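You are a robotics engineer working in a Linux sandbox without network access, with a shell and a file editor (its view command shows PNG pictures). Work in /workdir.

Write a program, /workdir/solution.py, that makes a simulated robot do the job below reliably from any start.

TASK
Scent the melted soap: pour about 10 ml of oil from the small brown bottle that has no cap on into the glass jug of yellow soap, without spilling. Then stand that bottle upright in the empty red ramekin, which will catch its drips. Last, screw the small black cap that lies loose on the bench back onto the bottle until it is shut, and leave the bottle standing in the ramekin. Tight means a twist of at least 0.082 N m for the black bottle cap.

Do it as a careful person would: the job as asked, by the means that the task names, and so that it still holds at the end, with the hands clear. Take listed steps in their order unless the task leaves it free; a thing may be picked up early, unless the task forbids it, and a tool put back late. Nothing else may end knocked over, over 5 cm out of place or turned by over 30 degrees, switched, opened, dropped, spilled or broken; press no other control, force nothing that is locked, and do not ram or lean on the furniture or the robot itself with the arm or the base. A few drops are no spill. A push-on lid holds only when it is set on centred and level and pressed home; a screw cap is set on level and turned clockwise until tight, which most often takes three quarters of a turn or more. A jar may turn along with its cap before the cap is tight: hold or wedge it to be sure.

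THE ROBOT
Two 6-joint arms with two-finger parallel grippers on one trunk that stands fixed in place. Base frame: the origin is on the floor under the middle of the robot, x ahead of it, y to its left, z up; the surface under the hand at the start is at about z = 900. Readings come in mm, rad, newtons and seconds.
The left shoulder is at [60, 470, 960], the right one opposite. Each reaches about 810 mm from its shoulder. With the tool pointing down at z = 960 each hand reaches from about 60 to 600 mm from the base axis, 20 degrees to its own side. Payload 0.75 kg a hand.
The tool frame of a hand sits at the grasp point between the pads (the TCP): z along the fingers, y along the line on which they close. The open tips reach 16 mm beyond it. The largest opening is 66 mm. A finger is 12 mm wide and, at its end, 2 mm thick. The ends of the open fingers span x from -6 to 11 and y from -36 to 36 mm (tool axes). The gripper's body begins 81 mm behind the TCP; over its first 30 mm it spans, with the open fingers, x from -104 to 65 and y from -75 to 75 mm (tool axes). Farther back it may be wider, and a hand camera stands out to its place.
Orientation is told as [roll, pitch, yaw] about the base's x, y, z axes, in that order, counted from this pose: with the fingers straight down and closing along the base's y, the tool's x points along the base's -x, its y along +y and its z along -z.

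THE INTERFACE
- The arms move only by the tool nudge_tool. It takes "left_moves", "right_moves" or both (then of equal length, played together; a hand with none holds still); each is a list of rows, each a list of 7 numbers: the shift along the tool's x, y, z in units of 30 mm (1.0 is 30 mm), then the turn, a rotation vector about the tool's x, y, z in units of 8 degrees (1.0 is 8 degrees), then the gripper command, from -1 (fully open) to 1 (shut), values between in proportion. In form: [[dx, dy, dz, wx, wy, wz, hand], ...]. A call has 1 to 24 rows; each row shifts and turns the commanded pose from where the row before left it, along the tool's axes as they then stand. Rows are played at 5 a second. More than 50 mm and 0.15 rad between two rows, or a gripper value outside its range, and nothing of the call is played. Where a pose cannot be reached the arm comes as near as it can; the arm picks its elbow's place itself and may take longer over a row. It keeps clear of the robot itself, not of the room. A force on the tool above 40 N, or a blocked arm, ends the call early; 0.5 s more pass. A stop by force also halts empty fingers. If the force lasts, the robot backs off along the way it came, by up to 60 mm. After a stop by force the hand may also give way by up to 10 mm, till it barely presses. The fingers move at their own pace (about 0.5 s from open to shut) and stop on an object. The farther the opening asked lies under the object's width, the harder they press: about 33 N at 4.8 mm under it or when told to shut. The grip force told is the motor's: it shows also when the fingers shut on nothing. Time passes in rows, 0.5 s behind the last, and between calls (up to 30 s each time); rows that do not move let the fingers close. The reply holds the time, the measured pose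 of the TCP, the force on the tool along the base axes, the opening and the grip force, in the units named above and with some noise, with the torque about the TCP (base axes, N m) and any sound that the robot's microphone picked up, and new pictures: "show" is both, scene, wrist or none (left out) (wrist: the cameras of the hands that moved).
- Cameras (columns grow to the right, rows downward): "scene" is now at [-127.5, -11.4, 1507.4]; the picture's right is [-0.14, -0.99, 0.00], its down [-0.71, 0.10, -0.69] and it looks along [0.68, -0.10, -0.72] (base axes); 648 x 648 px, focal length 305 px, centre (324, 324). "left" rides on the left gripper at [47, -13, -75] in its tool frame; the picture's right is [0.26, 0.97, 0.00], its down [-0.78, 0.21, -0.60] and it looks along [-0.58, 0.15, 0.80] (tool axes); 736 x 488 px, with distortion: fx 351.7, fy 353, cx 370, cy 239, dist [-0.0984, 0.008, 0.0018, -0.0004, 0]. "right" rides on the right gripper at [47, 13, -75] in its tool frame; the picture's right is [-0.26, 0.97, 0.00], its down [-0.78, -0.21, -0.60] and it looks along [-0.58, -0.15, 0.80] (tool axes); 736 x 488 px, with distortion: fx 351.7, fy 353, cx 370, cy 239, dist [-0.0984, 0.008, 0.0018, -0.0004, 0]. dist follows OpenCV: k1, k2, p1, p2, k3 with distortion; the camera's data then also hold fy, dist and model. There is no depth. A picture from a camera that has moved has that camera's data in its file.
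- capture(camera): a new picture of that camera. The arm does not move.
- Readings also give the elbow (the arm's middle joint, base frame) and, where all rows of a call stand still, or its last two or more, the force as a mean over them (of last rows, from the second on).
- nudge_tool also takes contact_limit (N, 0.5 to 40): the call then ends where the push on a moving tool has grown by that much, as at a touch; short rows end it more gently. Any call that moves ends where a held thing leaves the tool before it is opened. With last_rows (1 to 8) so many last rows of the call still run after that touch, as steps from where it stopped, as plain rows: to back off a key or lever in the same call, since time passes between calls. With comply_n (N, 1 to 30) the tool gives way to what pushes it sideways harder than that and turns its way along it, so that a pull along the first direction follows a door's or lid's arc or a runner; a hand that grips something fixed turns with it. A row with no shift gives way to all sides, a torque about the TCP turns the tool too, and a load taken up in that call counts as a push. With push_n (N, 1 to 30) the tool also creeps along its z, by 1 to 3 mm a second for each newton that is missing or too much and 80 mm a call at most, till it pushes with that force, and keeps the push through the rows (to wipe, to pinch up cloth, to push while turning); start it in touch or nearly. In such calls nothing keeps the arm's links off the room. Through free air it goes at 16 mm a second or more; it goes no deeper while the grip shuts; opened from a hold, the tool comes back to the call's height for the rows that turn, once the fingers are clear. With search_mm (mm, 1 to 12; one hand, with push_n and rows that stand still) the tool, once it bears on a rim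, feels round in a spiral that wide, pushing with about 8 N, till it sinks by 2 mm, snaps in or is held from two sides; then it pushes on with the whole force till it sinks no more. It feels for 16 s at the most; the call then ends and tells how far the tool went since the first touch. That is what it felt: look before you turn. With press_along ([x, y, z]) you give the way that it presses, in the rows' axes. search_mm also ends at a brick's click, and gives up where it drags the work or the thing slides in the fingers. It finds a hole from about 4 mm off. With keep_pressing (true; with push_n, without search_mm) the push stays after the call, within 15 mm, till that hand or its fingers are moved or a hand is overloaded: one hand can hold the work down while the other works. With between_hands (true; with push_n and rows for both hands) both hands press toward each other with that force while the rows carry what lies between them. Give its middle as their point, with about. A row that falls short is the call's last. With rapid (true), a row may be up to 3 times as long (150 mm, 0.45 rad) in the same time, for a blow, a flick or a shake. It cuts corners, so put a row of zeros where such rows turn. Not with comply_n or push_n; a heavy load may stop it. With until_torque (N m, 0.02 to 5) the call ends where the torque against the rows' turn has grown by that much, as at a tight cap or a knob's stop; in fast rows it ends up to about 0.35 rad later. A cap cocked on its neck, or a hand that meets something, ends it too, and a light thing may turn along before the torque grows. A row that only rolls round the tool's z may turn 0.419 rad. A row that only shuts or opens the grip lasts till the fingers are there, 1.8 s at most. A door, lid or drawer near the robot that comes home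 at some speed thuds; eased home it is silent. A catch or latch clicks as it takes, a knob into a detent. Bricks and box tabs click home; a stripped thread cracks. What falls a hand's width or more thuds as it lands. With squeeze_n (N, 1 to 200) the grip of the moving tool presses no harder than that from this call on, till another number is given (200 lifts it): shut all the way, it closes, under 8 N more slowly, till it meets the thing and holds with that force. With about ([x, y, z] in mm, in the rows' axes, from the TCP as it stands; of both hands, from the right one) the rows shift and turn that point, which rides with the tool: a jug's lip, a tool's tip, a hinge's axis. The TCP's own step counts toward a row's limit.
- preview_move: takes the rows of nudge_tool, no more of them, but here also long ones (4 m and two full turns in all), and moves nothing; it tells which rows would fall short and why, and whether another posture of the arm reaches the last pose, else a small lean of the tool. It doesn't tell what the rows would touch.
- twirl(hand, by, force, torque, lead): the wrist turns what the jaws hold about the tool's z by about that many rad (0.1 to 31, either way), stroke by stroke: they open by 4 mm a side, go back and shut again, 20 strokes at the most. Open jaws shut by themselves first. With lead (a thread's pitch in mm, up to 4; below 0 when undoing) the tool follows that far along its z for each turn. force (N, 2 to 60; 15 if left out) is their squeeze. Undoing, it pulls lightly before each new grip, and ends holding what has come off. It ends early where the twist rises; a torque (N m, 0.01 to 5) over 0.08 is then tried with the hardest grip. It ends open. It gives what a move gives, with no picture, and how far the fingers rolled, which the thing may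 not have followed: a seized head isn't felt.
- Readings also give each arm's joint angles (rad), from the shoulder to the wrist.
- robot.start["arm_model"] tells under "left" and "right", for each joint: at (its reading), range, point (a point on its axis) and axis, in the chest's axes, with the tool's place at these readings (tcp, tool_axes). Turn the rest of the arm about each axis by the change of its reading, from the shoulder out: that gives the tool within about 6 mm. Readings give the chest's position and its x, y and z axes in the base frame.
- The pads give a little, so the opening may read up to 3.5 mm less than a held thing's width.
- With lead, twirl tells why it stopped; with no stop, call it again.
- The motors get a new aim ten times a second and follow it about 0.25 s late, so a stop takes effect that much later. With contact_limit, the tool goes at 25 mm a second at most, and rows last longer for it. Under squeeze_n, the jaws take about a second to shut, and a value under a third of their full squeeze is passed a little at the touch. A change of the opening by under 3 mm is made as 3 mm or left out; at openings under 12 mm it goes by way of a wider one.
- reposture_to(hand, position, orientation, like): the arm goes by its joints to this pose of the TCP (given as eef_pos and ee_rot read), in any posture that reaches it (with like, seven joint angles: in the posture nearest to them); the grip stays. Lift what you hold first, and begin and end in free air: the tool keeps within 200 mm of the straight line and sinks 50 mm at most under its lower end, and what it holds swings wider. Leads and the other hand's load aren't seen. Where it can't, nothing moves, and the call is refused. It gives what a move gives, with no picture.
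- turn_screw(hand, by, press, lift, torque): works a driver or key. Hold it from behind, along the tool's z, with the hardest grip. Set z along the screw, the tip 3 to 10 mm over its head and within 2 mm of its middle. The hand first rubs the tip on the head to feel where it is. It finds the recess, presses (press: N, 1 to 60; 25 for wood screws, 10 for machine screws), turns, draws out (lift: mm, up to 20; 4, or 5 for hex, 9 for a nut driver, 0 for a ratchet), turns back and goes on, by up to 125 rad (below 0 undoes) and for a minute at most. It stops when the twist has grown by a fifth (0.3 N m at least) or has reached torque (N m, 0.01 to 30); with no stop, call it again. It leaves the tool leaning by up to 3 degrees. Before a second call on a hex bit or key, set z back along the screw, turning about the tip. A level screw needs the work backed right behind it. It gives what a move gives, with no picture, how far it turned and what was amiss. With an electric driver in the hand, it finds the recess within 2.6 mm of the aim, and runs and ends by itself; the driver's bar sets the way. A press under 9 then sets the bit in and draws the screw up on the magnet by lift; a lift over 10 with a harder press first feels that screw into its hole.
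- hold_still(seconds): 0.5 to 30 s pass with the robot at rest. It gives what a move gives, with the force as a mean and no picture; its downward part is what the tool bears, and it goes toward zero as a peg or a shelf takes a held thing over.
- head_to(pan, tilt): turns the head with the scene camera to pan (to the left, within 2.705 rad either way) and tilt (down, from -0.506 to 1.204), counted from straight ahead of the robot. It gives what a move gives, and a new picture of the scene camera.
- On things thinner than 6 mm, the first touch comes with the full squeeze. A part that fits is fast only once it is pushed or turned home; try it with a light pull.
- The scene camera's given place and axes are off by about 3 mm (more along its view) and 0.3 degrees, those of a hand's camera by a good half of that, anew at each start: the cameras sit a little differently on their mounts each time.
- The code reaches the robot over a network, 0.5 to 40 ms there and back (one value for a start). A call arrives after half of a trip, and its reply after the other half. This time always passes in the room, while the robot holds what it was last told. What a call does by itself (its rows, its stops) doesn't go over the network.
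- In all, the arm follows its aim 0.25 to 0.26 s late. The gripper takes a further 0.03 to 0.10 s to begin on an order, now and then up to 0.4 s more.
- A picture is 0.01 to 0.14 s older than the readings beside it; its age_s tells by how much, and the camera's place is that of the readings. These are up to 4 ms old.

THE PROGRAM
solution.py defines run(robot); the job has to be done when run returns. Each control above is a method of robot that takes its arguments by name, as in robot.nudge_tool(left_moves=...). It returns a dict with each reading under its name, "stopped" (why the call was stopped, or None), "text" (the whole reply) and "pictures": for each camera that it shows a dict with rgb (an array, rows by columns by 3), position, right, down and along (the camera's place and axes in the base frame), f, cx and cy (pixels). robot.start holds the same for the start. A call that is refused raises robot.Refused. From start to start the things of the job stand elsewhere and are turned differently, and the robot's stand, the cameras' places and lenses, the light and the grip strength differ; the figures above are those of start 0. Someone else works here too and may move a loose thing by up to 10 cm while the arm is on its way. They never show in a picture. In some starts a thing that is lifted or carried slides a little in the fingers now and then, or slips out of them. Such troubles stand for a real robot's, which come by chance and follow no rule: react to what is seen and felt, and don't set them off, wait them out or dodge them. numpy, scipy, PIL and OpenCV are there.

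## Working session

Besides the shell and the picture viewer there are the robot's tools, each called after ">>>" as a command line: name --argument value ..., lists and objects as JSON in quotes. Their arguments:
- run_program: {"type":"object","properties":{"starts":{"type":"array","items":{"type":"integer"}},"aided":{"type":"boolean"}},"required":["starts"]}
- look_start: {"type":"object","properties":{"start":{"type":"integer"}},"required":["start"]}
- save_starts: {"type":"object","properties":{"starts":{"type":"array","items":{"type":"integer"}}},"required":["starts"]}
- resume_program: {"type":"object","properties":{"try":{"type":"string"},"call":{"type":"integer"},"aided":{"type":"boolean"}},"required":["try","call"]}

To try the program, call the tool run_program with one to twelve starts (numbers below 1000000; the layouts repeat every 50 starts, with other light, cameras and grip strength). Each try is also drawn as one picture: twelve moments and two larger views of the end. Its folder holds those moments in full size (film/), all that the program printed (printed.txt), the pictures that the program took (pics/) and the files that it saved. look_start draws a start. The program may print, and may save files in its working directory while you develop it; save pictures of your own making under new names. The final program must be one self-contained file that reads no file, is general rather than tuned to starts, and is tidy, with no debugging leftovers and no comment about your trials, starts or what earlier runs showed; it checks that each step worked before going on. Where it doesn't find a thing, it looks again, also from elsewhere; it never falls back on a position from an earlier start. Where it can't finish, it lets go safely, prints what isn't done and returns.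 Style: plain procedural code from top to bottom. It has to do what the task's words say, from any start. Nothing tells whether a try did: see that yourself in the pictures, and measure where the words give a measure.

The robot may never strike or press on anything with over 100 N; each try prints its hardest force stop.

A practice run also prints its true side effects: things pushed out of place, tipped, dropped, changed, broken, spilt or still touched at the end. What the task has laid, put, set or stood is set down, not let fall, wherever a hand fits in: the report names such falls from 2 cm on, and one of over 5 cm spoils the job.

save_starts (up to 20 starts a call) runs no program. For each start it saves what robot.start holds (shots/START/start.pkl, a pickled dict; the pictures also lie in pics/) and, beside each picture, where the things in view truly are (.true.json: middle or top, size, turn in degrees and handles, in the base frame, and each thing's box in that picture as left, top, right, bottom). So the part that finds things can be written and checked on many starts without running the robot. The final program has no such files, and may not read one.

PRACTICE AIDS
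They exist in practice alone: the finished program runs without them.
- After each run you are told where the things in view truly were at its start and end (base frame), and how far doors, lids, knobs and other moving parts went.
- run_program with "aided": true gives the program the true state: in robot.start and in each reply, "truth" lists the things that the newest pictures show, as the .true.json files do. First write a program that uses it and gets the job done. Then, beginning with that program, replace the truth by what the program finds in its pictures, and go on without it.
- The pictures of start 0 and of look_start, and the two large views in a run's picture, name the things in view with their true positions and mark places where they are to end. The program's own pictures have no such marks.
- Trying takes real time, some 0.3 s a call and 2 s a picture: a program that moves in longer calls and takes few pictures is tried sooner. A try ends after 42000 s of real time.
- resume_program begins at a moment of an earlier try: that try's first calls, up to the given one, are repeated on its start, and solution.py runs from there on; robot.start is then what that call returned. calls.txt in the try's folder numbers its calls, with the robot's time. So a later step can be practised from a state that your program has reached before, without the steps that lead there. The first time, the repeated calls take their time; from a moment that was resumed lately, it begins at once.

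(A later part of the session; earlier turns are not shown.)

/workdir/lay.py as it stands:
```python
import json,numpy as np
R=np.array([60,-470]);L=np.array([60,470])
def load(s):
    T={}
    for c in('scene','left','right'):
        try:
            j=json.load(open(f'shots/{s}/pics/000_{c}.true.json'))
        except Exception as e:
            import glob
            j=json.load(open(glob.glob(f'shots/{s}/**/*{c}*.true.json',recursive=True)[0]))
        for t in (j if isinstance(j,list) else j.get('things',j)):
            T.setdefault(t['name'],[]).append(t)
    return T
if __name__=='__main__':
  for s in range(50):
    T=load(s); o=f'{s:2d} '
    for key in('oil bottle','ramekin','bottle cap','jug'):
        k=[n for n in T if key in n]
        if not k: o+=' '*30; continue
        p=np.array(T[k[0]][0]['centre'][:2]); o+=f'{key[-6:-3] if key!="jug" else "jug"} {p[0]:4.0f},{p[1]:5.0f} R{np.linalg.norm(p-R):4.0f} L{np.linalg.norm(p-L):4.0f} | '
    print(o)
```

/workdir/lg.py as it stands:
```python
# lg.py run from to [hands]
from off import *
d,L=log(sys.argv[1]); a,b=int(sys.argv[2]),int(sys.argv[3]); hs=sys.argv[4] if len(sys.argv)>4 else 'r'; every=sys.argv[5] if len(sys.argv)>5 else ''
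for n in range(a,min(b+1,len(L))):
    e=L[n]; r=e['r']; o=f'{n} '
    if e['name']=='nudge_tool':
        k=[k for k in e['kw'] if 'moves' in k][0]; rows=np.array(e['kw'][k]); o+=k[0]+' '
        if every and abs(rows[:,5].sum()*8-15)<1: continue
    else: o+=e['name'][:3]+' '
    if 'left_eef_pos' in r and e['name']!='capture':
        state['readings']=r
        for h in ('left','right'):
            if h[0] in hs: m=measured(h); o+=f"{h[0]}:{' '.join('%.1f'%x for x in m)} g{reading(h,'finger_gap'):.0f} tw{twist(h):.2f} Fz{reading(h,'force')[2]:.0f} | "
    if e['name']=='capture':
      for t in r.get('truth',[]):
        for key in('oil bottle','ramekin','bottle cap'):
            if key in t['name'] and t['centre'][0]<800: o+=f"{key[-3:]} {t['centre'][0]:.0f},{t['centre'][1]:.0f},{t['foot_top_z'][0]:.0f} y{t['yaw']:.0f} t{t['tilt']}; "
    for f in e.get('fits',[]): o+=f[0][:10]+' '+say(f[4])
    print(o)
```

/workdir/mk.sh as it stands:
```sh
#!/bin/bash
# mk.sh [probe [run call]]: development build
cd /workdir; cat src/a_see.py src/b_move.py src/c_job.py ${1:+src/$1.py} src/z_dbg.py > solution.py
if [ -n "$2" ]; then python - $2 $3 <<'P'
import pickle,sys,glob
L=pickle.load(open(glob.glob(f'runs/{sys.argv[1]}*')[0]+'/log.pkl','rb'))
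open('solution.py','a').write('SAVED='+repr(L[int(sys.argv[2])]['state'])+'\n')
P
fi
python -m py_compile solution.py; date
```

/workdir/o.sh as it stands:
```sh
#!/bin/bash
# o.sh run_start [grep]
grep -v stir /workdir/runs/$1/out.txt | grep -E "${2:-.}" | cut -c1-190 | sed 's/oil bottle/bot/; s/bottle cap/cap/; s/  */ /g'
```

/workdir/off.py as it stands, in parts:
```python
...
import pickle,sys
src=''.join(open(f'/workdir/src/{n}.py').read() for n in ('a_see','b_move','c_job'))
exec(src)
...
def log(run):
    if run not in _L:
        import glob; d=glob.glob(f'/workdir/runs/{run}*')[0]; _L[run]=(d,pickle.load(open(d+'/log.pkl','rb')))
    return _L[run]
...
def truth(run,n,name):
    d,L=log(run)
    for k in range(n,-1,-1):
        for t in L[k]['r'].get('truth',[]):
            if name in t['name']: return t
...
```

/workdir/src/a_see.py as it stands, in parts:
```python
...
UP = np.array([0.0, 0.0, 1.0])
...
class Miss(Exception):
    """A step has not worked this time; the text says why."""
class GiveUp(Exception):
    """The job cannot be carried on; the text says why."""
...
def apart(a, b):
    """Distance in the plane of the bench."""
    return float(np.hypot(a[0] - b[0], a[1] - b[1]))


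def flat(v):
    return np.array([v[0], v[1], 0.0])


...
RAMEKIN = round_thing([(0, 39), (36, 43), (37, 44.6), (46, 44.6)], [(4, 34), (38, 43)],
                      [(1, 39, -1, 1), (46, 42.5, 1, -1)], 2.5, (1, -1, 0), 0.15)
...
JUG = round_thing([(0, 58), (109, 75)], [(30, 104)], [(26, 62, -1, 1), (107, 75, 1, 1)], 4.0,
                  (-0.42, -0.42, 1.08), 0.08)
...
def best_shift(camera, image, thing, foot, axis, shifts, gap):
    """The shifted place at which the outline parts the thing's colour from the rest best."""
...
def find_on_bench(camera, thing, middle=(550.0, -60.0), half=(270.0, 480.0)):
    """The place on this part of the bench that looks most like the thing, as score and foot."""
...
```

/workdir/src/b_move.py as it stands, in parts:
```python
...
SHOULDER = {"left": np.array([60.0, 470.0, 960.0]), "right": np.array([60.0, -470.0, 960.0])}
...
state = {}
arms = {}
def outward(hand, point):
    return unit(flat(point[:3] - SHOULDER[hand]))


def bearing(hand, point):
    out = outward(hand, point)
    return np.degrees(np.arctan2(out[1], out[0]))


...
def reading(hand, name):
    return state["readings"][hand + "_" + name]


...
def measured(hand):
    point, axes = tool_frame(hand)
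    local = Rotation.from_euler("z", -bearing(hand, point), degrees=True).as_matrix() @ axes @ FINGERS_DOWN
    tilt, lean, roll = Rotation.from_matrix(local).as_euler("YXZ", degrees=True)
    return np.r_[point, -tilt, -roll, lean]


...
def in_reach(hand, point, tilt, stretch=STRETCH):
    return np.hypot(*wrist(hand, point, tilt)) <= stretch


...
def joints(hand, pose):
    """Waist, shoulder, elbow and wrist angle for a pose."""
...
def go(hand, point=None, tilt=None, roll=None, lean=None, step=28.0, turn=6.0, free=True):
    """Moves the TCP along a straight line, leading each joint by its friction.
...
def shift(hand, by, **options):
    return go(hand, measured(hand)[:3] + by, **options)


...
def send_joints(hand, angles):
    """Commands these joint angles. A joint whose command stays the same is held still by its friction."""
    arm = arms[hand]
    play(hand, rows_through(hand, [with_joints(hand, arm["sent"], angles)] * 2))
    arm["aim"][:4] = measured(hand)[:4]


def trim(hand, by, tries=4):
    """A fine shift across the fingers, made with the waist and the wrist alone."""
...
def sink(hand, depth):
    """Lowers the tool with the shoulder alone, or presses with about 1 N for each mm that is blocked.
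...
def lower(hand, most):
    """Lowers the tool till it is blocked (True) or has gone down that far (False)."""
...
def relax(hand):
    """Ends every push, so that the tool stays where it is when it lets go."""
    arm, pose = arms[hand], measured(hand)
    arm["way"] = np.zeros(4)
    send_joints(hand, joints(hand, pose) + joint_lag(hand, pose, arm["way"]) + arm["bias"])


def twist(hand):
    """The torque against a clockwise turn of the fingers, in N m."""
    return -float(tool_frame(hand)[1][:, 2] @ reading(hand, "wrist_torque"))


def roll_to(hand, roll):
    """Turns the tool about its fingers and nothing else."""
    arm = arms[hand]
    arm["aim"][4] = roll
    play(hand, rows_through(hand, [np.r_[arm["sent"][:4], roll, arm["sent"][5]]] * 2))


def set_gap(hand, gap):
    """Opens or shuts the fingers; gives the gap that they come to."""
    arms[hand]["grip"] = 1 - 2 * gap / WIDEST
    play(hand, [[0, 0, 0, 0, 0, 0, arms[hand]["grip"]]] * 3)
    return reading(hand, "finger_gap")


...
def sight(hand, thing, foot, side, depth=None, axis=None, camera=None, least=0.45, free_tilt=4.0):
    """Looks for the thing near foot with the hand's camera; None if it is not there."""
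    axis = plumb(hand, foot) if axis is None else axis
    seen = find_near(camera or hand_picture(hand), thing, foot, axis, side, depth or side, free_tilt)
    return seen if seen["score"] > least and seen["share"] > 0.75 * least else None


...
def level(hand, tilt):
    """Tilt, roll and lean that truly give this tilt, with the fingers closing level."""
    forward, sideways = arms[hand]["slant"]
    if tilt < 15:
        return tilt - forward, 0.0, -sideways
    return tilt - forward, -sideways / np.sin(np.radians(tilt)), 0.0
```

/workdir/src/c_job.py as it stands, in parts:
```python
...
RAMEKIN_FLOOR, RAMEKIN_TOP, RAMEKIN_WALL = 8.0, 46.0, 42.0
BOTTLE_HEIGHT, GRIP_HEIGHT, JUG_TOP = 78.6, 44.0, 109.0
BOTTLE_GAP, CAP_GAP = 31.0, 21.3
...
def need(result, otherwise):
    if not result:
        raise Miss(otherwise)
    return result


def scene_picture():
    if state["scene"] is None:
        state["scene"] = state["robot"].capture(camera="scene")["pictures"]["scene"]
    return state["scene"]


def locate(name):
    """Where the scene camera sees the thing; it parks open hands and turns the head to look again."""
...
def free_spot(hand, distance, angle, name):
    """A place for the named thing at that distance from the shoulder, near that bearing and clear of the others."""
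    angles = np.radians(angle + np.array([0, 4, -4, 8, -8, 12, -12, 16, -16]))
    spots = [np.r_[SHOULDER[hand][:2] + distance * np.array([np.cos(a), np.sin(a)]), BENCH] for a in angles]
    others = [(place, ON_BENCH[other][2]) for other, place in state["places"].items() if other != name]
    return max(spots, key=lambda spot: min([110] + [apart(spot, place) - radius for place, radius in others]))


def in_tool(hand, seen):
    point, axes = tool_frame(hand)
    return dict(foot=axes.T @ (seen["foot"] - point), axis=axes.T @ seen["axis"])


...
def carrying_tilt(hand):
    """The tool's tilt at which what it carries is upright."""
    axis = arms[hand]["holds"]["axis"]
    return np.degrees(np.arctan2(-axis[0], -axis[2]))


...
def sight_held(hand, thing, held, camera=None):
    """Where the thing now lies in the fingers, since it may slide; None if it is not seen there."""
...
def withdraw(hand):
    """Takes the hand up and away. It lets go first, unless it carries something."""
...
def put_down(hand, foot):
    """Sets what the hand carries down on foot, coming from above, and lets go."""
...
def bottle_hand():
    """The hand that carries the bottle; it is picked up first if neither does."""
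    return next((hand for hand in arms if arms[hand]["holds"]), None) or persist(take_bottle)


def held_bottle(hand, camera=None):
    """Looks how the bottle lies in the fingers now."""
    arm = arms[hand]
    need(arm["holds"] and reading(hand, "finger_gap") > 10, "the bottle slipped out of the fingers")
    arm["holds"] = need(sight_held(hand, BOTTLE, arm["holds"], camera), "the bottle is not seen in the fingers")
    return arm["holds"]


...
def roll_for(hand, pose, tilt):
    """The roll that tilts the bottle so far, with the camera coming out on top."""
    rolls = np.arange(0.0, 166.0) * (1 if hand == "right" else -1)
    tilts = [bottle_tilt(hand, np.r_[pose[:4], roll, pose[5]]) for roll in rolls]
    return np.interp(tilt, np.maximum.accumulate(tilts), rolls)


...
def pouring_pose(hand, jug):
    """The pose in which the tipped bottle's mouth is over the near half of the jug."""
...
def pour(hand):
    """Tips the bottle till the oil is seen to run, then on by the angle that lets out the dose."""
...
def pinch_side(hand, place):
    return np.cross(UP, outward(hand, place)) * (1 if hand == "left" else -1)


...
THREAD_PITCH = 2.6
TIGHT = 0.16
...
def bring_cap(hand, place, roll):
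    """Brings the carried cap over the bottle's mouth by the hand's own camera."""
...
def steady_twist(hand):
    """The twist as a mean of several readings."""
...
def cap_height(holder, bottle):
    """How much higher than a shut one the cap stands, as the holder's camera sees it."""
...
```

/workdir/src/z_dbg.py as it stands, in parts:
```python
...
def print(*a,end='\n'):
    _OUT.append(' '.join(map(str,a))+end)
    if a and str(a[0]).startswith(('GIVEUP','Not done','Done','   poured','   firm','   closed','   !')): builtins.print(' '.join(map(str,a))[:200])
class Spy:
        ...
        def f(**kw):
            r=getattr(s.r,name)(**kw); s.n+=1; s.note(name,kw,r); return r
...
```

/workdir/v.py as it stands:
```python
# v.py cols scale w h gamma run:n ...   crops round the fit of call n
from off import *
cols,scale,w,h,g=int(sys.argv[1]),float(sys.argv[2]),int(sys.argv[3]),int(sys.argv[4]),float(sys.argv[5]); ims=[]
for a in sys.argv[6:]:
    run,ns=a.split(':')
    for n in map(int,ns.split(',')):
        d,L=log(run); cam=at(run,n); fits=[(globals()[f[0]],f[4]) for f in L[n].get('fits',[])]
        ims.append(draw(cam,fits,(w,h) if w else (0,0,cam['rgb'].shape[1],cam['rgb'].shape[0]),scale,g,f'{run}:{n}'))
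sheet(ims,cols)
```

```bash
cd /workdir && cat > ed.py <<'E'
class F:
    def __init__(s,p): s.p='/workdir/src/'+p+'.py'; s.t=open(s.p).read()
    def rep(s,x,y):
        assert s.t.count(x)==1,(x,s.t.count(x)); s.t=s.t.replace(x,y); open(s.p,'w').write(s.t)
    def fn(s,name,y):
        import re
        i=s.t.index('def '+name+'('); m=re.search(r'\n\n\n|\Z',s.t[i:]); s.t=s.t[:i]+y.strip('\n')+('\n' if i+m.start()==len(s.t) else '')+s.t[i+m.start():]; open(s.p,'w').write(s.t)
E
python - <<'E'
from ed import F
a,b,c=F('a_see'),F('b_move'),F('c_job')
a.rep('''    foot, score = best_shift(camera, image, thing, foot, axis, shifts, 0.75 * step)
    foot, axis, share''','''    middle, places = foot + axis * thing["middle"], []
    for lean in 5.0 * np.arange(-(free_tilt // 4), free_tilt // 4 + 1):
        leaning = Rotation.from_rotvec(lean * sight, degrees=True).apply(axis)
        places.append(best_shift(camera, image, thing, middle - leaning * thing["middle"], leaning, shifts,
                                 0.75 * step) + (leaning, abs(lean)))
    foot, score, axis, _ = max(places, key=lambda place: place[1] - 0.01 * place[3])
    foot, axis, share''')
b.fn('park','''
def rise(hand):
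    """Up and a little back, to above everything on the bench."""
    pose = measured(hand)
    if pose[2] < 1050:
        back = outward(hand, pose) * (pose[3] > 15)
        for by, tilt, step in ((30 * UP - 20 * back, pose[3], 10),
                               ((1070 - pose[2]) * UP - 70 * back, min(pose[3], 55), 24)):
            above = pose[:3] + by
            while not in_reach(hand, above, tilt):
                above -= 3 * outward(hand, above)
            go(hand, above, tilt, step=step)


def park(hand, tilt=15):
    """Up and out to the hand's own side, clear of the bench and of the scene camera's view."""
    rise(hand)
    rest = np.array([300.0, SHOULDER[hand][1], 1150.0])
    if apart(measured(hand), rest) > 60:
        go(hand, rest, tilt, 0, 0, step=38, turn=7.5)
''')
b.rep('''    if free:
        pose = measured(hand)
        lag''','''    pose = measured(hand)
    if free and np.linalg.norm((pose - aim)[:3]) < 12:
        lag''')
c.fn('lift','''
def slid(held, before, height):
    """How far a thing's point at that height has moved in the fingers."""
    return np.linalg.norm(held["foot"] - before["foot"] + height * (held["axis"] - before["axis"]))


def lift(hand, thing, seen, gap):
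    """Shuts the fingers on the thing, lifts it and checks that it came along without sliding."""
    arm, held = arms[hand], in_tool(hand, seen)
    need(abs(set_gap(hand, 0) - gap) < 2.5, "the fingers did not shut on it")
    shift(hand, 13 * UP, step=7)
    need(abs(reading(hand, "finger_gap") - gap) < 4, "it did not stay in the fingers")
    arm["holds"] = sight_held(hand, thing, held) or held
    if (held["foot"] - arm["holds"]["foot"]) @ held["axis"] > 4:
        lower(hand, 20)
        arm["holds"] = None
        raise Miss("it slid in the fingers")
''')
c.fn('over_jug','''
def check_grip(hand):
    """Sets the bottle down, to be gripped anew, if it has slid or swung far in the fingers."""
    held = held_bottle(hand)
    if -held["foot"] @ held["axis"] > GRIP_HEIGHT + 8 or not 36 < carrying_tilt(hand) < 75:
        put_down(hand, free_spot(hand, 500, 40 if hand == "right" else -40, None) + arms[hand]["offset"])
        raise Miss("the bottle slid in the fingers")


def over_jug():
    """Brings the bottle over the jug, half tipped, and checks that the jug is still there. Gives the hand."""
    jug = locate("jug")
    hand = bottle_hand()
    rise(hand)
    check_grip(hand)
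    held, pose = arms[hand]["holds"], pouring_pose(hand, jug)
    go(hand, pose[:3] + 25 * UP - 70 * outward(hand, pose), pose[3])
    go(hand, pose[:3] + 15 * UP - 8 * outward(hand, pose), step=16)
    held_bottle(hand)
    go(hand, pose[:3], roll=roll_for(hand, pose, 55))
    _, now = find_on_bench(scene_picture(), JUG, jug, (90, 90))
    need(apart(now, jug) < 20, "the jug is not where it was seen")
    need(slid(held_bottle(hand), held, BOTTLE_HEIGHT) < 15, "the bottle slid in the fingers")
    return hand
''')
c.rep('''held, foot = held_bottle(hand), jug + arms[hand]["offset"]''','''held, foot = arms[hand]["holds"], jug + arms[hand]["offset"]''')
c.rep('''    withdraw("right")
    withdraw("left")
    jug, place''','''    jug, place''')
c.rep('''    try:
        pour(''','''    try:
        park("right")
        park("left")
        pour(''')
c.rep('''def pinch_side(hand, place):
    return np.cross(UP, outward(hand, place)) * (1 if hand == "left" else -1)''','''def pinch_side(hand, place):
    """Across the hand's way and toward the robot, where the gripper's body is clear of the jug."""
    return np.cross(UP, outward(hand, place)) * (1 if hand == "right" else -1)''')
c.fn('pinch_ramekin','''
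def pinch_ramekin(hand, place, tilt):
    """Takes the ramekin by its wall. Gives its middle as this hand reads it."""
    out = outward(hand, place)
    foot = place + arms[hand]["offset"]
    set_gap(hand, 40)
    go(hand, foot - 95 * out + 160 * UP, *level(hand, tilt))
    go(hand, foot - 95 * out + 115 * UP)
    seen = need(sight(hand, RAMEKIN, foot, 44, 32, free_tilt=2), "the ramekin is not where it was seen")
    set_gap(hand, 19)
    for back, height, side in ((50, 42, 14), (14, 21, 8), (7, -1, None)):
        rim = seen["foot"] + RAMEKIN_TOP * seen["axis"]
        wall = rim + RAMEKIN_WALL * pinch_side(hand, rim + RAMEKIN_WALL * pinch_side(hand, rim))
        go(hand, wall - back * outward(hand, wall) + height * UP, step=12, free=height > 0)
        if side:
            seen = need(sight(hand, RAMEKIN, seen["foot"], side, least=0.4, free_tilt=2),
                        "the ramekin was lost from sight")
    need(measured(hand)[2] < rim[2] + 11, "a finger came down on the ramekin's rim")
    arms[hand]["offset"] = rim - RAMEKIN_TOP * UP - place
    need(1.5 < set_gap(hand, 0) < 11, "the fingers did not shut on the ramekin's wall")
    return rim
''')
c.rep('''    foot = pinch_ramekin(hand, place, tilt)''','''    middle = pinch_ramekin(hand, place, tilt)''')
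c.rep('''wall = foot + goal - place + turned.apply(pinch - foot)''','''wall = middle + goal - place + turned.apply(pinch - middle)''')
c.rep('((60, 66, 68, 12), (26, 55, 75, 10), (8, 49.5, 75, 4))','((60, 68, 70, 12), (27, 58, 80, 10), (9, 53, 80, 4))')
c.rep('''            roll_to(hand, roll - 30)
            roll_to(hand, roll)
''','''            roll_to(hand, roll + 30)
''')
c.rep('''        sink(hand, -13)
''','''        sink(hand, -13)
        roll_to(hand, roll)
''')
c.fn('regrip_cap','''
def regrip_cap(hand, point, roll):
    """Lets go of the cap on the neck, turns back and grips it again with the tool at that point."""
    for _ in range(3):
        set_gap(hand, 31)
        roll_to(hand, roll)
        for _ in range(4):
            high = measured(hand)[2] - point[2]
            if -2.5 < high < 1.2:
                break
            send_joints(hand, joints(hand, arms[hand]["sent"]) + [0, high / 500 if high > 0 else -0.016, 0, 0])
        if apart(point, measured(hand)) > 1.2:
            trim(hand, flat(point - measured(hand)[:3]), 3)
        if abs(set_gap(hand, 0) - CAP_GAP) < 2:
            return
        point = point - 2 * UP
    raise GiveUp("the fingers lost the cap on the neck")
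''')
c.fn('screw_down','''
def screw_down(hand, middle, holder, bottle):
    """Turns the cap clockwise, in quarter turns about the middle roll, till the twist has grown by TIGHT
    and the holder's camera sees the cap down on the neck."""
    relax(hand)
    sink(hand, 6)
    roll, seat, turned, free = arms[hand]["sent"][4], measured(hand)[:3], 0.0, []
    arms[hand]["holds"] = None
    while turned < 900:
        if roll > middle + 40:
            if turned < 60:
                sink(hand, 0.1)
            roll = middle - 45
            regrip_cap(hand, seat - THREAD_PITCH * min(turned, 450) / 360 * UP, roll)
            print('   regrip', turned, (measured(hand)[:3] - seat).round(1), np.round(free[-6:], 2).tolist())
        step = 6 if len(free) > 3 and twist(hand) > np.median(free) + 0.05 else 15
        roll, turned = roll + step, turned + step
        roll_to(hand, roll)
        if len(free) > 3 and twist(hand) > np.median(free) + TIGHT - 0.04:
            firm = steady_twist(hand)
            print('   firm', turned, round(firm, 3), round(np.median(free), 3))
            if firm > np.median(free) + TIGHT:
                roll_to(hand, roll - 1)
                set_gap(hand, 31)
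                roll_to(hand, middle)
                if cap_height(holder, bottle) < 1.5 or turned > 360:
                    return
                roll = middle + 45
        else:
            free.append(twist(hand))
    raise GiveUp("the cap does not come tight")
''')
c.rep('''    bring_cap(hand, place, bearing(hand, place) - bearing(holder, place))
''','''    roll = bearing(hand, place) - bearing(holder, place)
    bring_cap(hand, place, roll)
''')
c.rep("    turned = screw_down(hand)\n","    screw_down(hand, roll, holder, bottle)\n")
E
./mk.sh
```

```text
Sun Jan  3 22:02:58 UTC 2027
```

>>> run_program --starts '[2,0,3,43]' --aided true

```text
start 2: the program ran to its end; ended at 184 s after 140 calls; force stops 0; side effects: none; picture: runs/032_start2/film.png
truly, at the start (base frame, mm): lemongrass oil bottle middle [445.0, -107.0, 939.0], turned -103.0 degrees; glass measuring jug middle [686.0, -160.0, 954.0], turned 110.0 degrees; ramekin middle [477.0, 85.0, 923.0], turned -46.0 degrees; microwave time dial middle [632.0, 529.0, 1046.0], turned to 0.0 degrees (shut 0.0, open 330.0); microwave start button middle [643.0, 507.0, 946.0], slid to -0.0 (shut 0.0, open 2.0); microwave stop button middle [640.0, 551.0, 946.0], slid to -0.0 (shut 0.0, open 2.0); kitchen scale tare button middle [563.0, 232.0, 919.0], slid to -0.0 (shut 0.0, open 2.0); black bottle cap middle [573.0, -279.0, 908.0], turned -86.0 degrees
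truly, at the end (base frame, mm): lemongrass oil bottle middle [420.0, -252.0, 939.0], turned -114.0 degrees; glass measuring jug middle [686.0, -160.0, 954.0], turned 110.0 degrees; ramekin middle [429.0, 78.0, 923.0], turned -37.0 degrees; microwave time dial middle [632.0, 529.0, 1046.0], turned to 0.0 degrees (shut 0.0, open 330.0); microwave start button middle [643.0, 507.0, 946.0], slid to -0.0 (shut 0.0, open 2.0); microwave stop button middle [640.0, 551.0, 946.0], slid to -0.0 (shut 0.0, open 2.0); black bottle cap middle [573.0, -279.0, 908.0], turned -86.0 degrees; soap mould middle [637.0, -420.0, 914.0], turned -86.0 degrees; soap mould middle [646.0, -544.0, 914.0], turned -86.0 degrees
truly, parts that move: microwave time dial turns from 0 (shut) to 330 (open) degrees: 0 at the start, 0 to 0 on the way, 0 at the end; microwave start button slides from 0 (shut) to 2 (open) mm: -0 at the start, -0 to -0 on the way, -0 at the end; microwave stop button slides from 0 (shut) to 2 (open) mm: -0 at the start, -0 to -0 on the way, -0 at the end; kitchen scale tare button slides from 0 (shut) to 2 (open) mm: -0 at the start, -0 to -0 on the way, -0 at the end; spray button slides from 0 (shut) to 6 (open) mm: -0 at the start, -0 to -0 on the way, -0 at the end
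   poured 81.17847514840614 90.61249015861162
   !miss slide_ramekin the ramekin was lost from sight
   !miss slide_ramekin the fingers did not shut on the ramekin's wall
   !miss slide_ramekin the fingers did not shut on the ramekin's wall
   !miss slide_ramekin the fingers did not shut on the ramekin's wall
Not done: standing the bottle in the ramekin; screwing the cap on; leaving the ramekin in its place with the bottle upright. Reason: the fingers did not shut on the ramekin's wall

start 0: the program ran to its end; ended at 473 s after 368 calls; force stops 0; side effects: ramekin was pushed out of place; picture: runs/032_start0/film.png
truly, at the start (base frame, mm): lemongrass oil bottle middle [419.0, -6.0, 939.0], turned 117.0 degrees; glass measuring jug middle [653.0, -74.0, 954.0], turned 109.0 degrees; ramekin middle [402.0, 101.0, 923.0], turned -22.0 degrees; microwave time dial middle [613.0, 615.0, 1046.0], turned to 0.0 degrees (shut 0.0, open 330.0); kitchen scale tare button middle [538.0, 320.0, 919.0], slid to -0.0 (shut 0.0, open 2.0); soap mould middle [605.0, -458.0, 914.0], turned -87.0 degrees; microwave start button middle [623.0, 594.0, 946.0], slid to -0.0 (shut 0.0, open 2.0); soap mould middle [599.0, -333.0, 914.0], turned -87.0 degrees; kitchen scale middle [621.0, 379.0, 909.0], turned -87.0 degrees; microwave stop button middle [621.0, 638.0, 946.0], slid to -0.0 (shut 0.0, open 2.0); black bottle cap middle [537.0, -190.0, 908.0], turned -87.0 degrees
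truly, at the end (base frame, mm): lemongrass oil bottle middle [363.0, -102.0, 947.0], turned 128.0 degrees; glass measuring jug middle [653.0, -74.0, 954.0], turned 109.0 degrees; ramekin middle [367.0, -103.0, 923.0], turned -6.0 degrees; microwave time dial middle [613.0, 615.0, 1046.0], turned to 0.0 degrees (shut 0.0, open 330.0); soap mould middle [605.0, -458.0, 914.0], turned -87.0 degrees; microwave start button middle [623.0, 594.0, 946.0], slid to -0.0 (shut 0.0, open 2.0); soap mould middle [599.0, -333.0, 914.0], turned -87.0 degrees; kitchen scale middle [621.0, 379.0, 909.0], turned -87.0 degrees; black bottle cap middle [363.0, -102.0, 982.0], turned 69.0 degrees; microwave stop button middle [621.0, 638.0, 946.0], slid to -0.0 (shut 0.0, open 2.0)
truly, parts that move: microwave time dial turns from 0 (shut) to 330 (open) degrees: 0 at the start, 0 to 0 on the way, 0 at the end; kitchen scale tare button slides from 0 (shut) to 2 (open) mm: -0 at the start, -0 to -0 on the way, -0 at the end; microwave start button slides from 0 (shut) to 2 (open) mm: -0 at the start, -0 to -0 on the way, -0 at the end; microwave stop button slides from 0 (shut) to 2 (open) mm: -0 at the start, -0 to -0 on the way, -0 at the end; spray button slides from 0 (shut) to 6 (open) mm: -0 at the start, -0 to -0 on the way, -0 at the end
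   poured 80.70377055245085 89.7121250321524
   !miss slide_ramekin a finger came down on the ramekin's rim
   !miss slide_ramekin a finger came down on the ramekin's rim
   !miss slide_ramekin a finger came down on the ramekin's rim
   firm 453.0 0.283 0.081
   closed [0.84, 0.9, 0.94, 0.93, 0.83, 0.83, 0.84, 0.83, 0.79, 0.78] true [ -1.    1.  -12.3] t3/3 dyaw-59
   closed [0.84, 0.91, 0.96, 0.91, 0.83, 0.82, 0.84, 0.83, 0.81, 0.79] true [ -1.    1.  -12.3] t3/3 dyaw-59
   !miss slide_ramekin a finger came down on the ramekin's rim
   !miss slide_ramekin a finger came down on the ramekin's rim
   !miss slide_ramekin a finger came down on the ramekin's rim
   !miss slide_ramekin a finger came down on the ramekin's rim
Not done: leaving the ramekin in its place with the bottle upright. Reason: a finger came down on the ramekin's rim

start 3: the program ran to its end; ended at 37 s after 28 calls; force stops 0; side effects: lemongrass oil is still touched; picture: runs/032_start3/film.png
truly, at the start (base frame, mm): lemongrass oil bottle middle [471.0, -137.0, 939.0], turned -124.0 degrees; glass measuring jug middle [673.0, -155.0, 954.0], turned 102.0 degrees; ramekin middle [417.0, 107.0, 923.0], turned 100.0 degrees; soap mould middle [578.0, -530.0, 914.0], turned -94.0 degrees; soap mould middle [588.0, -405.0, 914.0], turned -94.0 degrees; black bottle cap middle [544.0, -256.0, 908.0], turned -94.0 degrees; microwave time dial middle [719.0, 534.0, 1046.0], turned to 0.0 degrees (shut 0.0, open 330.0)
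truly, at the end (base frame, mm): lemongrass oil bottle middle [440.0, -282.0, 940.0], turned -127.0 degrees; glass measuring jug middle [673.0, -155.0, 954.0], turned 102.0 degrees; ramekin middle [417.0, 107.0, 923.0], turned 100.0 degrees; black bottle cap middle [544.0, -256.0, 908.0], turned -94.0 degrees; soap mould middle [588.0, -405.0, 914.0], turned -94.0 degrees; soap mould middle [687.0, -413.0, 914.0], turned -94.0 degrees; stirring spoon middle [705.0, -139.0, 965.0], turned 163.0 degrees; soap mould middle [578.0, -530.0, 914.0], turned -94.0 degrees; soap mould middle [677.0, -537.0, 914.0], turned -94.0 degrees; alcohol spray bottle middle [851.0, -376.0, 961.0], turned -94.0 degrees; microwave time dial middle [719.0, 534.0, 1046.0], turned to 0.0 degrees (shut 0.0, open 330.0); probe thermometer middle [775.0, -513.0, 908.0], turned -94.0 degrees
truly, parts that move: microwave time dial turns from 0 (shut) to 330 (open) degrees: 0 at the start, 0 to 0 on the way, 0 at the end
   !15 ['stopped in row 1 (right hand): the held thing left the tool; the commanded pose is now the measured one']
   !miss over_jug stopped in row 1 (right hand): the held thing left the tool; the commanded pose is now the measured one
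   !miss over_jug the bottle is not seen in the fingers
   !miss over_jug the bottle is not seen in the fingers
   !miss over_jug the bottle is not seen in the fingers
Not done: pouring the oil; standing the bottle in the ramekin; screwing the cap on; leaving the ramekin in its place with the bottle upright. Reason: the bottle is not seen in the fingers

start 43: the program ran to its end; ended at 174 s after 127 calls; force stops 0; side effects: none; picture: runs/032_start43/film.png
truly, at the start (base frame, mm): lemongrass oil bottle middle [365.0, -149.0, 939.0], turned 128.0 degrees; glass measuring jug middle [667.0, -273.0, 954.0], turned 101.0 degrees; ramekin middle [606.0, -67.0, 923.0], turned 67.0 degrees; black bottle cap middle [537.0, -373.0, 908.0], turned -95.0 degrees; microwave time dial middle [724.0, 415.0, 1046.0], turned to 0.0 degrees (shut 0.0, open 330.0)
truly, at the end (base frame, mm): lemongrass oil bottle middle [613.0, -58.0, 947.0], turned 111.0 degrees; glass measuring jug middle [667.0, -273.0, 954.0], turned 101.0 degrees; ramekin middle [612.0, -62.0, 923.0], turned 61.0 degrees; black bottle cap middle [537.0, -373.0, 908.0], turned -95.0 degrees; soap mould middle [578.0, -522.0, 914.0], turned -95.0 degrees; soap mould middle [566.0, -647.0, 914.0], turned -95.0 degrees; microwave time dial middle [724.0, 415.0, 1046.0], turned to 0.0 degrees (shut 0.0, open 330.0); soap mould middle [678.0, -532.0, 914.0], turned -95.0 degrees
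truly, parts that move: microwave time dial turns from 0 (shut) to 330 (open) degrees: 0 at the start, 0 to 0 on the way, 0 at the end; kitchen scale tare button slides from 0 (shut) to 2 (open) mm: -0 at the start, -0 to -0 on the way, -0 at the end; spray button slides from 0 (shut) to 6 (open) mm: -0 at the start, -0 to -0 on the way, -0 at the end
   poured 76.82331735616083 86.33715871064419
   !miss slide_ramekin a finger came down on the ramekin's rim
   !miss slide_ramekin a finger came down on the ramekin's rim
   !miss slide_ramekin a finger came down on the ramekin's rim
   !miss slide_ramekin a finger came down on the ramekin's rim
Not done: screwing the cap on; leaving the ramekin in its place with the bottle upright. Reason: a finger came down on the ramekin's rim
```

```bash
cd /workdir && ./o.sh 032_start3 | head -16; python lg.py 032_start3 10 28 r | cut -c1-75; echo; ./o.sh 032_start2 | head -34; grep -h stir runs/032_start43/out.txt | paste -s
```

```text
 scene#0 JUG 0.84 [ 667.4 -139.2]
 scene#0 JUG 0.84 [ 667.4 -139.2]
 scene#0 BOTTLE 1.00 [ 468.8 -141.1]
 fit#4 BOTTLE sc=0.82 sh=0.96 foot=[ 475.4 -143.9 901.4] d=[ 6.6 -2.8 1.4] ax=[ 5.2 -7.5]
 fit#6 BOTTLE sc=0.98 sh=0.94 foot=[ 479.9 -146.4 905.4] d=[ 4.4 -2.4 4. ] ax=[ 4.8 -7.8]
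 fit#8 BOTTLE sc=0.98 sh=0.93 foot=[ 479. -147.3 904.4] d=[-0.8 -0.9 -1. ] ax=[ 4.6 -7.6]
 fit#10 BOTTLE sc=0.80 sh=0.97 foot=[ 478.9 -146.5 904. ] d=[-0.1 0.8 -0.4] ax=[ 4.1 -7.7]
 fit#13 BOTTLE sc=0.76 sh=0.96 foot=[ 477.3 -145.6 910.7] d=[ 0.1 -1. -0.3] ax=[ 5.4 -7.2]
 !15 ['stopped in row 1 (right hand): the held thing left the tool; the commanded pose is now the measured one']
 !miss over_jug stopped in row 1 (right hand): the held thing left the tool; the commanded pose is now the measured one
 scene#19 JUG 0.84 [ 667.4 -139.2]
 fit#20 BOTTLE sc=0.25 sh=0.39 foot=[ 304.5 -471. 1095.6] d=[ 1.2 -1.7 -5.4] ax=[ 1.2 -0.5]
 fit#20 BOTTLE sc=0.40 sh=0.39 foot=[ 300.7 -470. 1088.9] d=[ -2.6 -0.6 -12. ] ax=[ 6.6 -1.8]
 !miss over_jug the bottle is not seen in the fingers
 scene#20 JUG 0.84 [ 667.4 -139.2]
 fit#21 BOTTLE sc=0.28 sh=0.32 foot=[ 303.3 -470.7 1093.8] d=[-0. -1.4 -7.1] ax=[ 0.9 -0.8]
10 cap tle 471,-137,900 y-124 t0; kin 417,107,900 y100 t0; cap 544,-256,900
11 r r:479.5 -152.8 948.8 48.2 10.7 0.1 g32 tw0.11 Fz1 | 
12 r r:478.9 -152.9 955.3 47.3 10.9 -0.0 g32 tw-0.09 Fz-12 | 
13 cap tle 471,-136,906 y-124 t1; kin 417,107,900 y100 t0; cap 544,-256,900
14 r r:462.0 -164.4 988.3 47.6 11.0 -0.5 g33 tw-0.07 Fz-4 | 
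15 r r:458.9 -165.5 992.1 47.4 10.8 -0.4 g15 tw-0.10 Fz2 | 
16 r r:444.2 -178.5 1021.8 47.4 10.6 -0.2 g15 tw0.06 Fz-3 | 
17 r r:401.5 -207.9 1069.8 47.7 10.6 -0.5 g14 tw0.02 Fz1 | 
18 r r:300.6 -470.9 1146.1 47.4 0.3 0.7 g14 tw0.03 Fz-9 | 
19 cap tle 302,-483,1059 y-151 t8; kin 417,107,900 y100 t0; cap 544,-256,90
20 cap tle 301,-483,1060 y-151 t8; kin 417,107,900 y100 t0; cap 544,-256,90
21 cap tle 301,-483,1060 y-152 t8; kin 417,107,900 y100 t0; cap 544,-256,90
22 cap tle 301,-483,1060 y-152 t8; kin 417,107,900 y100 t0; cap 544,-256,90
23 r r:300.4 -468.9 1150.6 48.4 11.5 0.8 g14 tw0.07 Fz3 | 
24 r r:434.4 -301.3 1156.5 49.3 11.5 0.1 g14 tw-0.06 Fz-8 | 
25 r r:440.4 -301.5 1157.1 49.2 11.4 0.2 g14 tw0.09 Fz-10 | 
26 r r:446.8 -293.6 988.6 53.9 11.2 0.1 g14 tw-0.00 Fz32 | 
27 r r:446.8 -293.0 988.9 54.1 11.2 0.1 g14 tw0.18 Fz23 | 
28 r r:447.4 -295.2 988.9 54.3 11.4 0.0 g14 tw0.01 Fz20 | 

 scene#2 JUG 0.83 [ 675.3 -141.6]
 scene#2 JUG 0.83 [ 675.3 -141.6]
 scene#2 BOTTLE 1.00 [ 440.7 -106. ]
 fit#6 BOTTLE sc=0.99 sh=0.94 foot=[ 452.1 -121.2 887.9] d=[ 11.3 -15.2 -12.1] ax=[-1.4 2.8]
 fit#8 BOTTLE sc=0.95 sh=0.95 foot=[ 455.9 -120.9 890. ] d=[3.9 0.3 2.1] ax=[-1.1 3. ]
 fit#10 BOTTLE sc=0.96 sh=0.94 foot=[ 456.4 -120.3 891.7] d=[0.5 0.6 1.7] ax=[-0.5 3.4]
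 fit#13 BOTTLE sc=0.71 sh=0.93 foot=[ 457.1 -120.8 892.9] d=[ 0.7 -0.5 1.1] ax=[-0.1 3.7]
 fit#16 BOTTLE sc=0.74 sh=0.94 foot=[ 453.8 -121.3 901.4] d=[-0.6 -0.2 0.7] ax=[1.9 5.2]
 fit#19 BOTTLE sc=0.96 sh=0.98 foot=[ 400.8 -169.1 1024.1] d=[-0.2 -0.2 -0.1] ax=[1.7 5.6]
 fit#22 BOTTLE sc=0.90 sh=0.94 foot=[ 689.2 -128. 1031.9] d=[ 0.1 0.5 -2.2] ax=[-18. -7.]
 scene#24 JUG 0.49 [ 677.5 -142.8]
 fit#25 BOTTLE sc=0.71 sh=0.90 foot=[ 687.7 -96.5 1029.4] d=[ 0. -0.5 0.2] ax=[ -5.5 -44.7]
 poured 81.17847514840614 90.61249015861162
 scene#65 RAMEKIN 0.90 [474.4 84. ]
KEPT at 65
 scene#65 RAMEKIN 0.90 [474.4 84. ]
 scene#65 CAP 1.00 [ 568.5 -278.1]
 scene#65 RAMEKIN 0.90 [474.4 84. ]
 fit#69 RAMEKIN sc=0.98 sh=0.68 foot=[467.8 97.5 902.8] d=[-6.6 13.5 2.8] ax=[ 0.9 -0.6]
 fit#72 RAMEKIN sc=0.05 sh=0.06 foot=[486.1 104.9 898.6] d=[18.3 7.4 -4.3] ax=[0. 0.]
 !miss slide_ramekin the ramekin was lost from sight
 scene#76 RAMEKIN 0.88 [402.7 79.4]
 fit#80 RAMEKIN sc=0.86 sh=0.67 foot=[397.3 95.3 902.9] d=[-5.4 15.9 2.9] ax=[ 0.8 -0.6]
 fit#83 RAMEKIN sc=0.87 sh=0.71 foot=[397.9 92.2 902.4] d=[ 0.5 -3.2 -0.5] ax=[ 0.3 -0.8]
 fit#85 RAMEKIN sc=0.91 sh=0.65 foot=[399.9 89.2 902.3] d=[ 2.1 -3. -0.1] ax=[ 0.3 -1. ]
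 !miss slide_ramekin the fingers did not shut on the ramekin's wall
 scene#93 RAMEKIN 0.89 [408.3 79.3]
 fit#97 RAMEKIN sc=0.95 sh=0.71 foot=[402.7 94.8 902.6] d=[-3.2 6.6 0.3] ax=[ 0.6 -0.7]
 fit#100 RAMEKIN sc=0.96 sh=0.74 foot=[404.1 90.6 901.8] d=[ 1.5 -4.2 -0.8] ax=[ 0.2 -0.8]
 fit#102 RAMEKIN sc=0.85 sh=0.66 foot=[406.2 87.4 901.9] d=[ 2. -3.1 0.1] ax=[ 0.2 -0.9]
 !miss slide_ramekin the fingers did not shut on the ramekin's wall
 scene#110 RAMEKIN 0.87 [414.7 80.8]
 fit#114 RAMEKIN sc=0.94 sh=0.69 foot=[409.5 93.5 902.8] d=[-3.2 5.3 0.9] ax=[ 0.8 -0.7]
 fit#117 RAMEKIN sc=0.96 sh=0.73 foot=[410.7 89.5 902. ] d=[ 1.1 -4.1 -0.8] ax=[ 0.3 -0.7]
   stir 28 72.3 0.012	   stir 32 73.7 0.017	   stir 36 75.0 0.026	   stir 40 76.8 0.045
```

```bash
cd /workdir && cat > pin.py <<'E'
from off import *
for run in sys.argv[1:]:
    d,L=log(run)
    for n,e in enumerate(L):
        fs=[f for f in e.get('fits',[]) if f[0]=='RAMEKIN' and f[2][1]==8]
        if not fs: continue
        h=list(e['cams'])[0]; f=fs[0][4]; c=f['foot']+46*f['axis']; o=f'{run} {n} {h[0]} off={c-[0,0,23]-truth(run,n,"ramekin")["centre"]} '
        for k in range(n-1,n+5):
            r=L[k]['r']
            if 'left_eef_pos' not in r: continue
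            p=np.array(r[h+'_eef_pos']); state['readings']=r
            o+=f"| s{(p-c)@pinch_side(h,p):.1f} o{(p-c)@outward(h,p):.0f} z{p[2]-c[2]:.1f} g{r[h+'_finger_gap']:.1f} tw{twist(h):.2f} "
            if r[h+'_finger_gap']<14 or p[2]-c[2]>30: break
        print(o)
E
python pin.py 032_start2 032_start0 032_start43; python lay.py | head -60; python v.py 2 1 0 0 .7 032_start2:83,85 032_start43:$(python pin.py 032_start43 | head -1 | cut -d' ' -f2) 032_start0:$(python pin.py 032_start0 | head -1 | cut -d' ' -f2)
```

```text
032_start2 85 l off=[-4.8  7.4  2.3] | s41.3 o-19 z22.7 g18.9 tw0.06 | s42.8 o-2 z8.9 g18.9 tw-0.01 | s42.4 o-2 z3.2 g0.0 tw0.04 
032_start2 102 l off=[-4.7  7.7  1.9] | s41.8 o-17 z19.4 g18.9 tw0.04 | s42.2 o-4 z9.4 g18.9 tw0.02 | s42.3 o-3 z4.3 g0.0 tw0.05 
032_start2 119 l off=[-4.9  6.5  2. ] | s44.0 o-19 z21.4 g18.9 tw-0.09 | s39.6 o-3 z9.4 g18.9 tw-0.09 | s38.5 o-3 z3.7 g0.0 tw0.04 
032_start0 72 l off=[-11.5   1.5   5.3] | s42.0 o-15 z22.5 g19.0 tw0.01 | s42.8 o-4 z13.9 g18.9 tw0.02 | s44.3 o-23 z42.3 g19.0 tw-0.07 
032_start0 86 l off=[-11.3   1.9   5.3] | s41.3 o-16 z23.2 g19.0 tw0.06 | s43.2 o-5 z13.7 g19.0 tw0.03 | s44.4 o-23 z41.4 g19.0 tw-0.08 
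032_start0 100 l off=[-11.5   2.    5.3] | s42.9 o-15 z23.1 g19.0 tw0.05 | s42.7 o-5 z13.8 g18.9 tw-0.01 | s42.0 o-25 z42.2 g19.0 tw-0.03 
032_start0 114 l off=[-11.1   1.8   5.7] | s42.4 o-16 z21.9 g19.0 tw0.07 | s41.1 o-6 z7.2 g19.2 tw-0.22 | s39.6 o-5 z7.5 g3.9 tw0.05 
032_start0 322 l off=[-12.6   6.1   7.6] | s40.1 o-19 z21.1 g18.6 tw-0.00 | s41.4 o-5 z11.2 g18.6 tw-0.08 | s42.0 o-23 z42.0 g18.6 tw-0.03 
032_start0 336 l off=[-10.4   3.9   6.1] | s42.4 o-19 z26.6 g18.6 tw-0.03 | s42.9 o-4 z12.5 g18.6 tw0.01 | s43.3 o-24 z40.6 g18.6 tw0.08 
032_start0 350 l off=[-11.5   4.3   6.2] | s40.7 o-19 z22.9 g18.6 tw0.06 | s41.4 o-5 z12.5 g18.6 tw-0.04 | s42.2 o-25 z41.6 g18.6 tw0.02 
032_start0 364 l off=[-12.8   5.4   7.4] | s42.0 o-18 z22.6 g18.6 tw0.05 | s42.2 o-5 z11.2 g18.6 tw0.07 | s43.0 o-26 z39.6 g18.6 tw-0.13 
032_start43 81 r off=[-7.4 -2.1  4.8] | s40.8 o-15 z21.3 g18.7 tw-0.02 | s42.9 o-5 z11.7 g18.7 tw0.02 | s45.4 o-25 z42.7 g18.7 tw-0.05 
032_start43 95 r off=[-7.7 -2.8  4.8] | s42.7 o-17 z20.2 g18.7 tw-0.05 | s42.3 o-5 z11.4 g18.5 tw0.03 | s39.4 o-23 z43.8 g18.7 tw0.06 
032_start43 109 r off=[-7.5 -2.   4.9] | s42.7 o-16 z21.2 g18.7 tw0.06 | s42.7 o-6 z11.1 g18.5 tw0.01 | s42.7 o-25 z41.2 g18.7 tw0.06 
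032_start43 123 r off=[-7.9 -2.7  5. ] | s42.2 o-17 z21.2 g18.7 tw-0.02 | s42.8 o-5 z11.3 g18.7 tw0.03 | s43.7 o-25 z40.3 g18.7 tw0.04 
 0 bot  419,   -6 R 587 L 596 | ame  402,  101 R 666 L 503 | le   537, -190 R 553 L 814 | jug  653,  -74 R 713 L 805 | 
 1 bot  334, -136 R 432 L 665 | ame  455,   80 R 677 L 555 | le   533, -251 R 521 L 862 | jug  648, -134 R 677 L 843 | 
 2 bot  445, -107 R 529 L 694 | ame  477,   85 R 694 L 568 | le   573, -279 R 547 L 908 | jug  686, -160 R 699 L 888 | 
 3 bot  471, -137 R 529 L 733 | ame  417,  107 R 679 L 509 | le   544, -256 R 529 L 873 | jug  673, -155 R 689 L 875 | 
 4 bot  373, -169 R 434 L 712 | ame  486,  -70 R 584 L 688 | le   518, -250 R 508 L 853 | jug  649, -151 R 670 L 856 | 
 5 bot  440, -123 R 515 L 704 | ame  389,  161 R 712 L 451 | le   499, -206 R 512 L 806 | jug  623,  -98 R 675 L 800 | 
 6 bot  517, -108 R 583 L 737 | ame  545,  104 R 751 L 608 | le   575, -262 R 555 L 895 | jug  686, -141 R 707 L 875 | 
 7 bot  492, -139 R 544 L 747 | ame  396,  133 R 690 L 476 | le   527, -271 R 508 L 876 | jug  651, -163 R 666 L 866 | 
 8 bot  419, -154 R 478 L 720 | ame  525,  222 R 834 L 527 | le   525, -184 R 546 L 802 | jug  645,  -72 R 708 L 797 | 
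 9 bot  497, -138 R 549 L 749 | ame  559,   20 R 699 L 672 | le   595, -295 R 563 L 934 | jug  704, -173 R 709 L 910 | 
10 bot  405,  -33 R 557 L 610 | ame  357,   90 R 634 L 482 | le   520, -165 R 552 L 784 | jug  635,  -48 R 713 L 774 | 
11 bot  477, -271 R 462 L 850 | ame  431, -142 R 495 L 716 |                               jug  730, -302 R 691 L1022 | 
12 bot  438,  142 R 719 L 500 | ame  440,  289 R 849 L 421 |                               jug  682,  109 R 850 L 719 | 
13 bot  423, -116 R 507 L 689 | ame  418,   82 R 658 L 528 | le   601, -272 R 576 L 918 | jug  711, -150 R 725 L 899 | 
14 bot  464,  -57 R 578 L 664 | ame  379,  101 R 654 L 488 |                               jug  627,  -37 R 713 L 761 | 
15 bot  408, -118 R 495 L 683 | ame  479,  137 R 738 L 535 | le   544, -268 R 524 L 883 | jug  675, -169 R 685 L 887 | 
16 bot  363,  -44 R 523 L 597 | ame  362,  115 R 658 L 466 | le   526, -242 R 519 L 851 | jug  649, -133 R 679 L 843 | 
17 bot  494, -130 R 551 L 741 | ame  463,  198 R 780 L 486 | le   540, -201 R 550 L 825 | jug  672, -104 R 713 L 839 | 
18 bot  534,  -79 R 614 L 725 | ame  439,  -32 R 579 L 629 | le   530, -317 R 494 L 917 | jug  662, -220 R 652 L 916 | 
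19 bot  439,   11 R 612 L 595 | ame  472,  171 R 762 L 509 | le   516, -222 R 519 L 829 | jug  645, -120 R 682 L 831 | 
20 bot  344,  -92 R 473 L 630 | ame  392,  130 R 686 L 475 | le   519, -180 R 543 L 796 | jug  642,  -72 R 705 L 795 | 
21 bot  419, -185 R 458 L 747 | ame  433,  114 R 693 L 516 | le   561, -252 R 546 L 879 | jug  691, -152 R 707 L 886 | 
22 bot  484,  -61 R 589 L 680 | ame  538,  135 R 771 L 584 | le   535, -197 R 548 L 819 | jug  663,  -94 R 711 L 826 | 
23 bot  377,   21 R 584 L 550 | ame  565,  135 R 788 L 606 | le   534, -199 R 546 L 820 | jug  664,  -99 R 709 L 830 | 
24 bot  402, -120 R 489 L 682 | ame  462,  -24 R 600 L 637 | le   548, -290 R 520 L 903 | jug  677, -189 R 678 L 903 | 
25 bot  457, -192 R 485 L 772 | ame  463,  121 R 715 L 533 | le   554, -242 R 544 L 867 | jug  677, -133 R 703 L 863 | 
26 bot  341, -118 R 450 L 652 | ame  452,  118 R 707 L 527 | le   529, -278 R 507 L 883 | jug  645, -163 R 661 L 862 | 
27 bot  491, -246 R 486 L 836 | ame  482,   25 R 650 L 613 |                               jug  706, -152 R 720 L 897 | 
28 bot  421, -152 R 481 L 719 | ame  457,   35 R 642 L 589 | le   561, -230 R 556 L 861 | jug  694, -134 R 718 L 876 | 
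29 bot  508,  -73 R 599 L 704 | ame  451,  142 R 726 L 510 | le   576, -277 R 551 L 908 | jug  687, -156 R 701 L 886 | 
30 bot  345, -140 R 436 L 673 | ame  378,  173 R 717 L 435 | le   535, -208 R 542 L 828 | jug  655,  -96 R 703 L 821 | 
31 bot  510, -237 R 507 L 838 | ame  491,   34 R 663 L 613 | le   557, -334 R 515 L 945 | jug  685, -232 R 669 L 940 | 
32 bot  464,   37 R 648 L 592 | ame  530,  271 R 877 L 510 |                               jug  664,   61 R 804 L 729 | 
33 bot  566, -132 R 609 L 786 | ame  487,    7 R 640 L 630 |                               jug  720, -180 R 721 L 926 | 
34 bot  364,    2 R 561 L 558 | ame  413,  271 R 821 L 405 |                               jug  636,  -48 R 714 L 775 | 
35 bot  429,    4 R 601 L 594 | ame  515,  180 R 793 L 540 | le   525, -179 R 549 L 798 | jug  644,  -66 R 710 L 793 | 
36 bot  479,   29 R 652 L 608 | ame  355,  134 R 672 L 447 | le   506, -205 R 519 L 809 | jug  629,  -98 R 680 L 804 | 
37 bot  372,  -44 R 528 L 601 | ame  435,   74 R 661 L 545 | le   545, -218 R 547 L 842 | jug  662, -104 R 705 L 832 | 
38 bot  508,  106 R 730 L 577 | ame  447,  300 R 862 L 423 |                               jug  711,  125 R 882 L 737 | 
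39 bot  548, -255 R 533 L 874 | ame  455,   92 R 687 L 547 |                               jug  704, -139 R 724 L 886 | 
40 bot  373,   53 R 610 L 521 | ame  433,  168 R 739 L 480 | le   527, -175 R 552 L 796 | jug  644,  -60 R 714 L 789 | 
41 bot  351,   37 R 585 L 522 | ame  396,  231 R 777 L 412 | le   523, -177 R 548 L 796 | jug  638,  -61 R 708 L 785 | 
42 bot  434,   81 R 666 L 540 | ame  549,  144 R 785 L 588 | le   502, -160 R 540 L 770 | jug  624,  -50 R 703 L 767 | 
43 bot  365, -149 R 443 L 690 | ame  606,  -67 R 679 L 766 | le   537, -373 R 487 L 969 | jug  667, -273 R 638 L 959 | 
44 bot  412, -149 R 476 L 712 | ame  556,   74 R 736 L 635 | le   580, -300 R 547 L 929 | jug  691, -179 R 695 L 905 | 
45 bot  383,  -14 R 559 L 582 | ame  423,  244 R 801 L 428 | le   506, -166 R 540 L 777 | jug  625,  -53 R 702 L 770 | 
46 bot  456,  -67 R 565 L 667 | ame  412,   55 R 632 L 544 | le   522, -170 R 551 L 789 | jug  652,  -69 R 715 L 801 | 
47 bot  463,  123 R 717 L 532 | ame  407,  286 R 832 L 393 | le   531,   38 R 693 L 639 | jug  658,  142 R 856 L 682 | 
48 bot  385, -207 R 418 L 751 | ame  456,   99 R 693 L 543 | le   545, -237 R 538 L 857 | jug  663, -123 R 696 L 846 | 
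49 bot  464, -233 R 468 L 811 | ame  472,  -99 R 554 L 702 | le   610, -336 R 566 L 976 | jug  720, -214 R 708 L 951 | 
```

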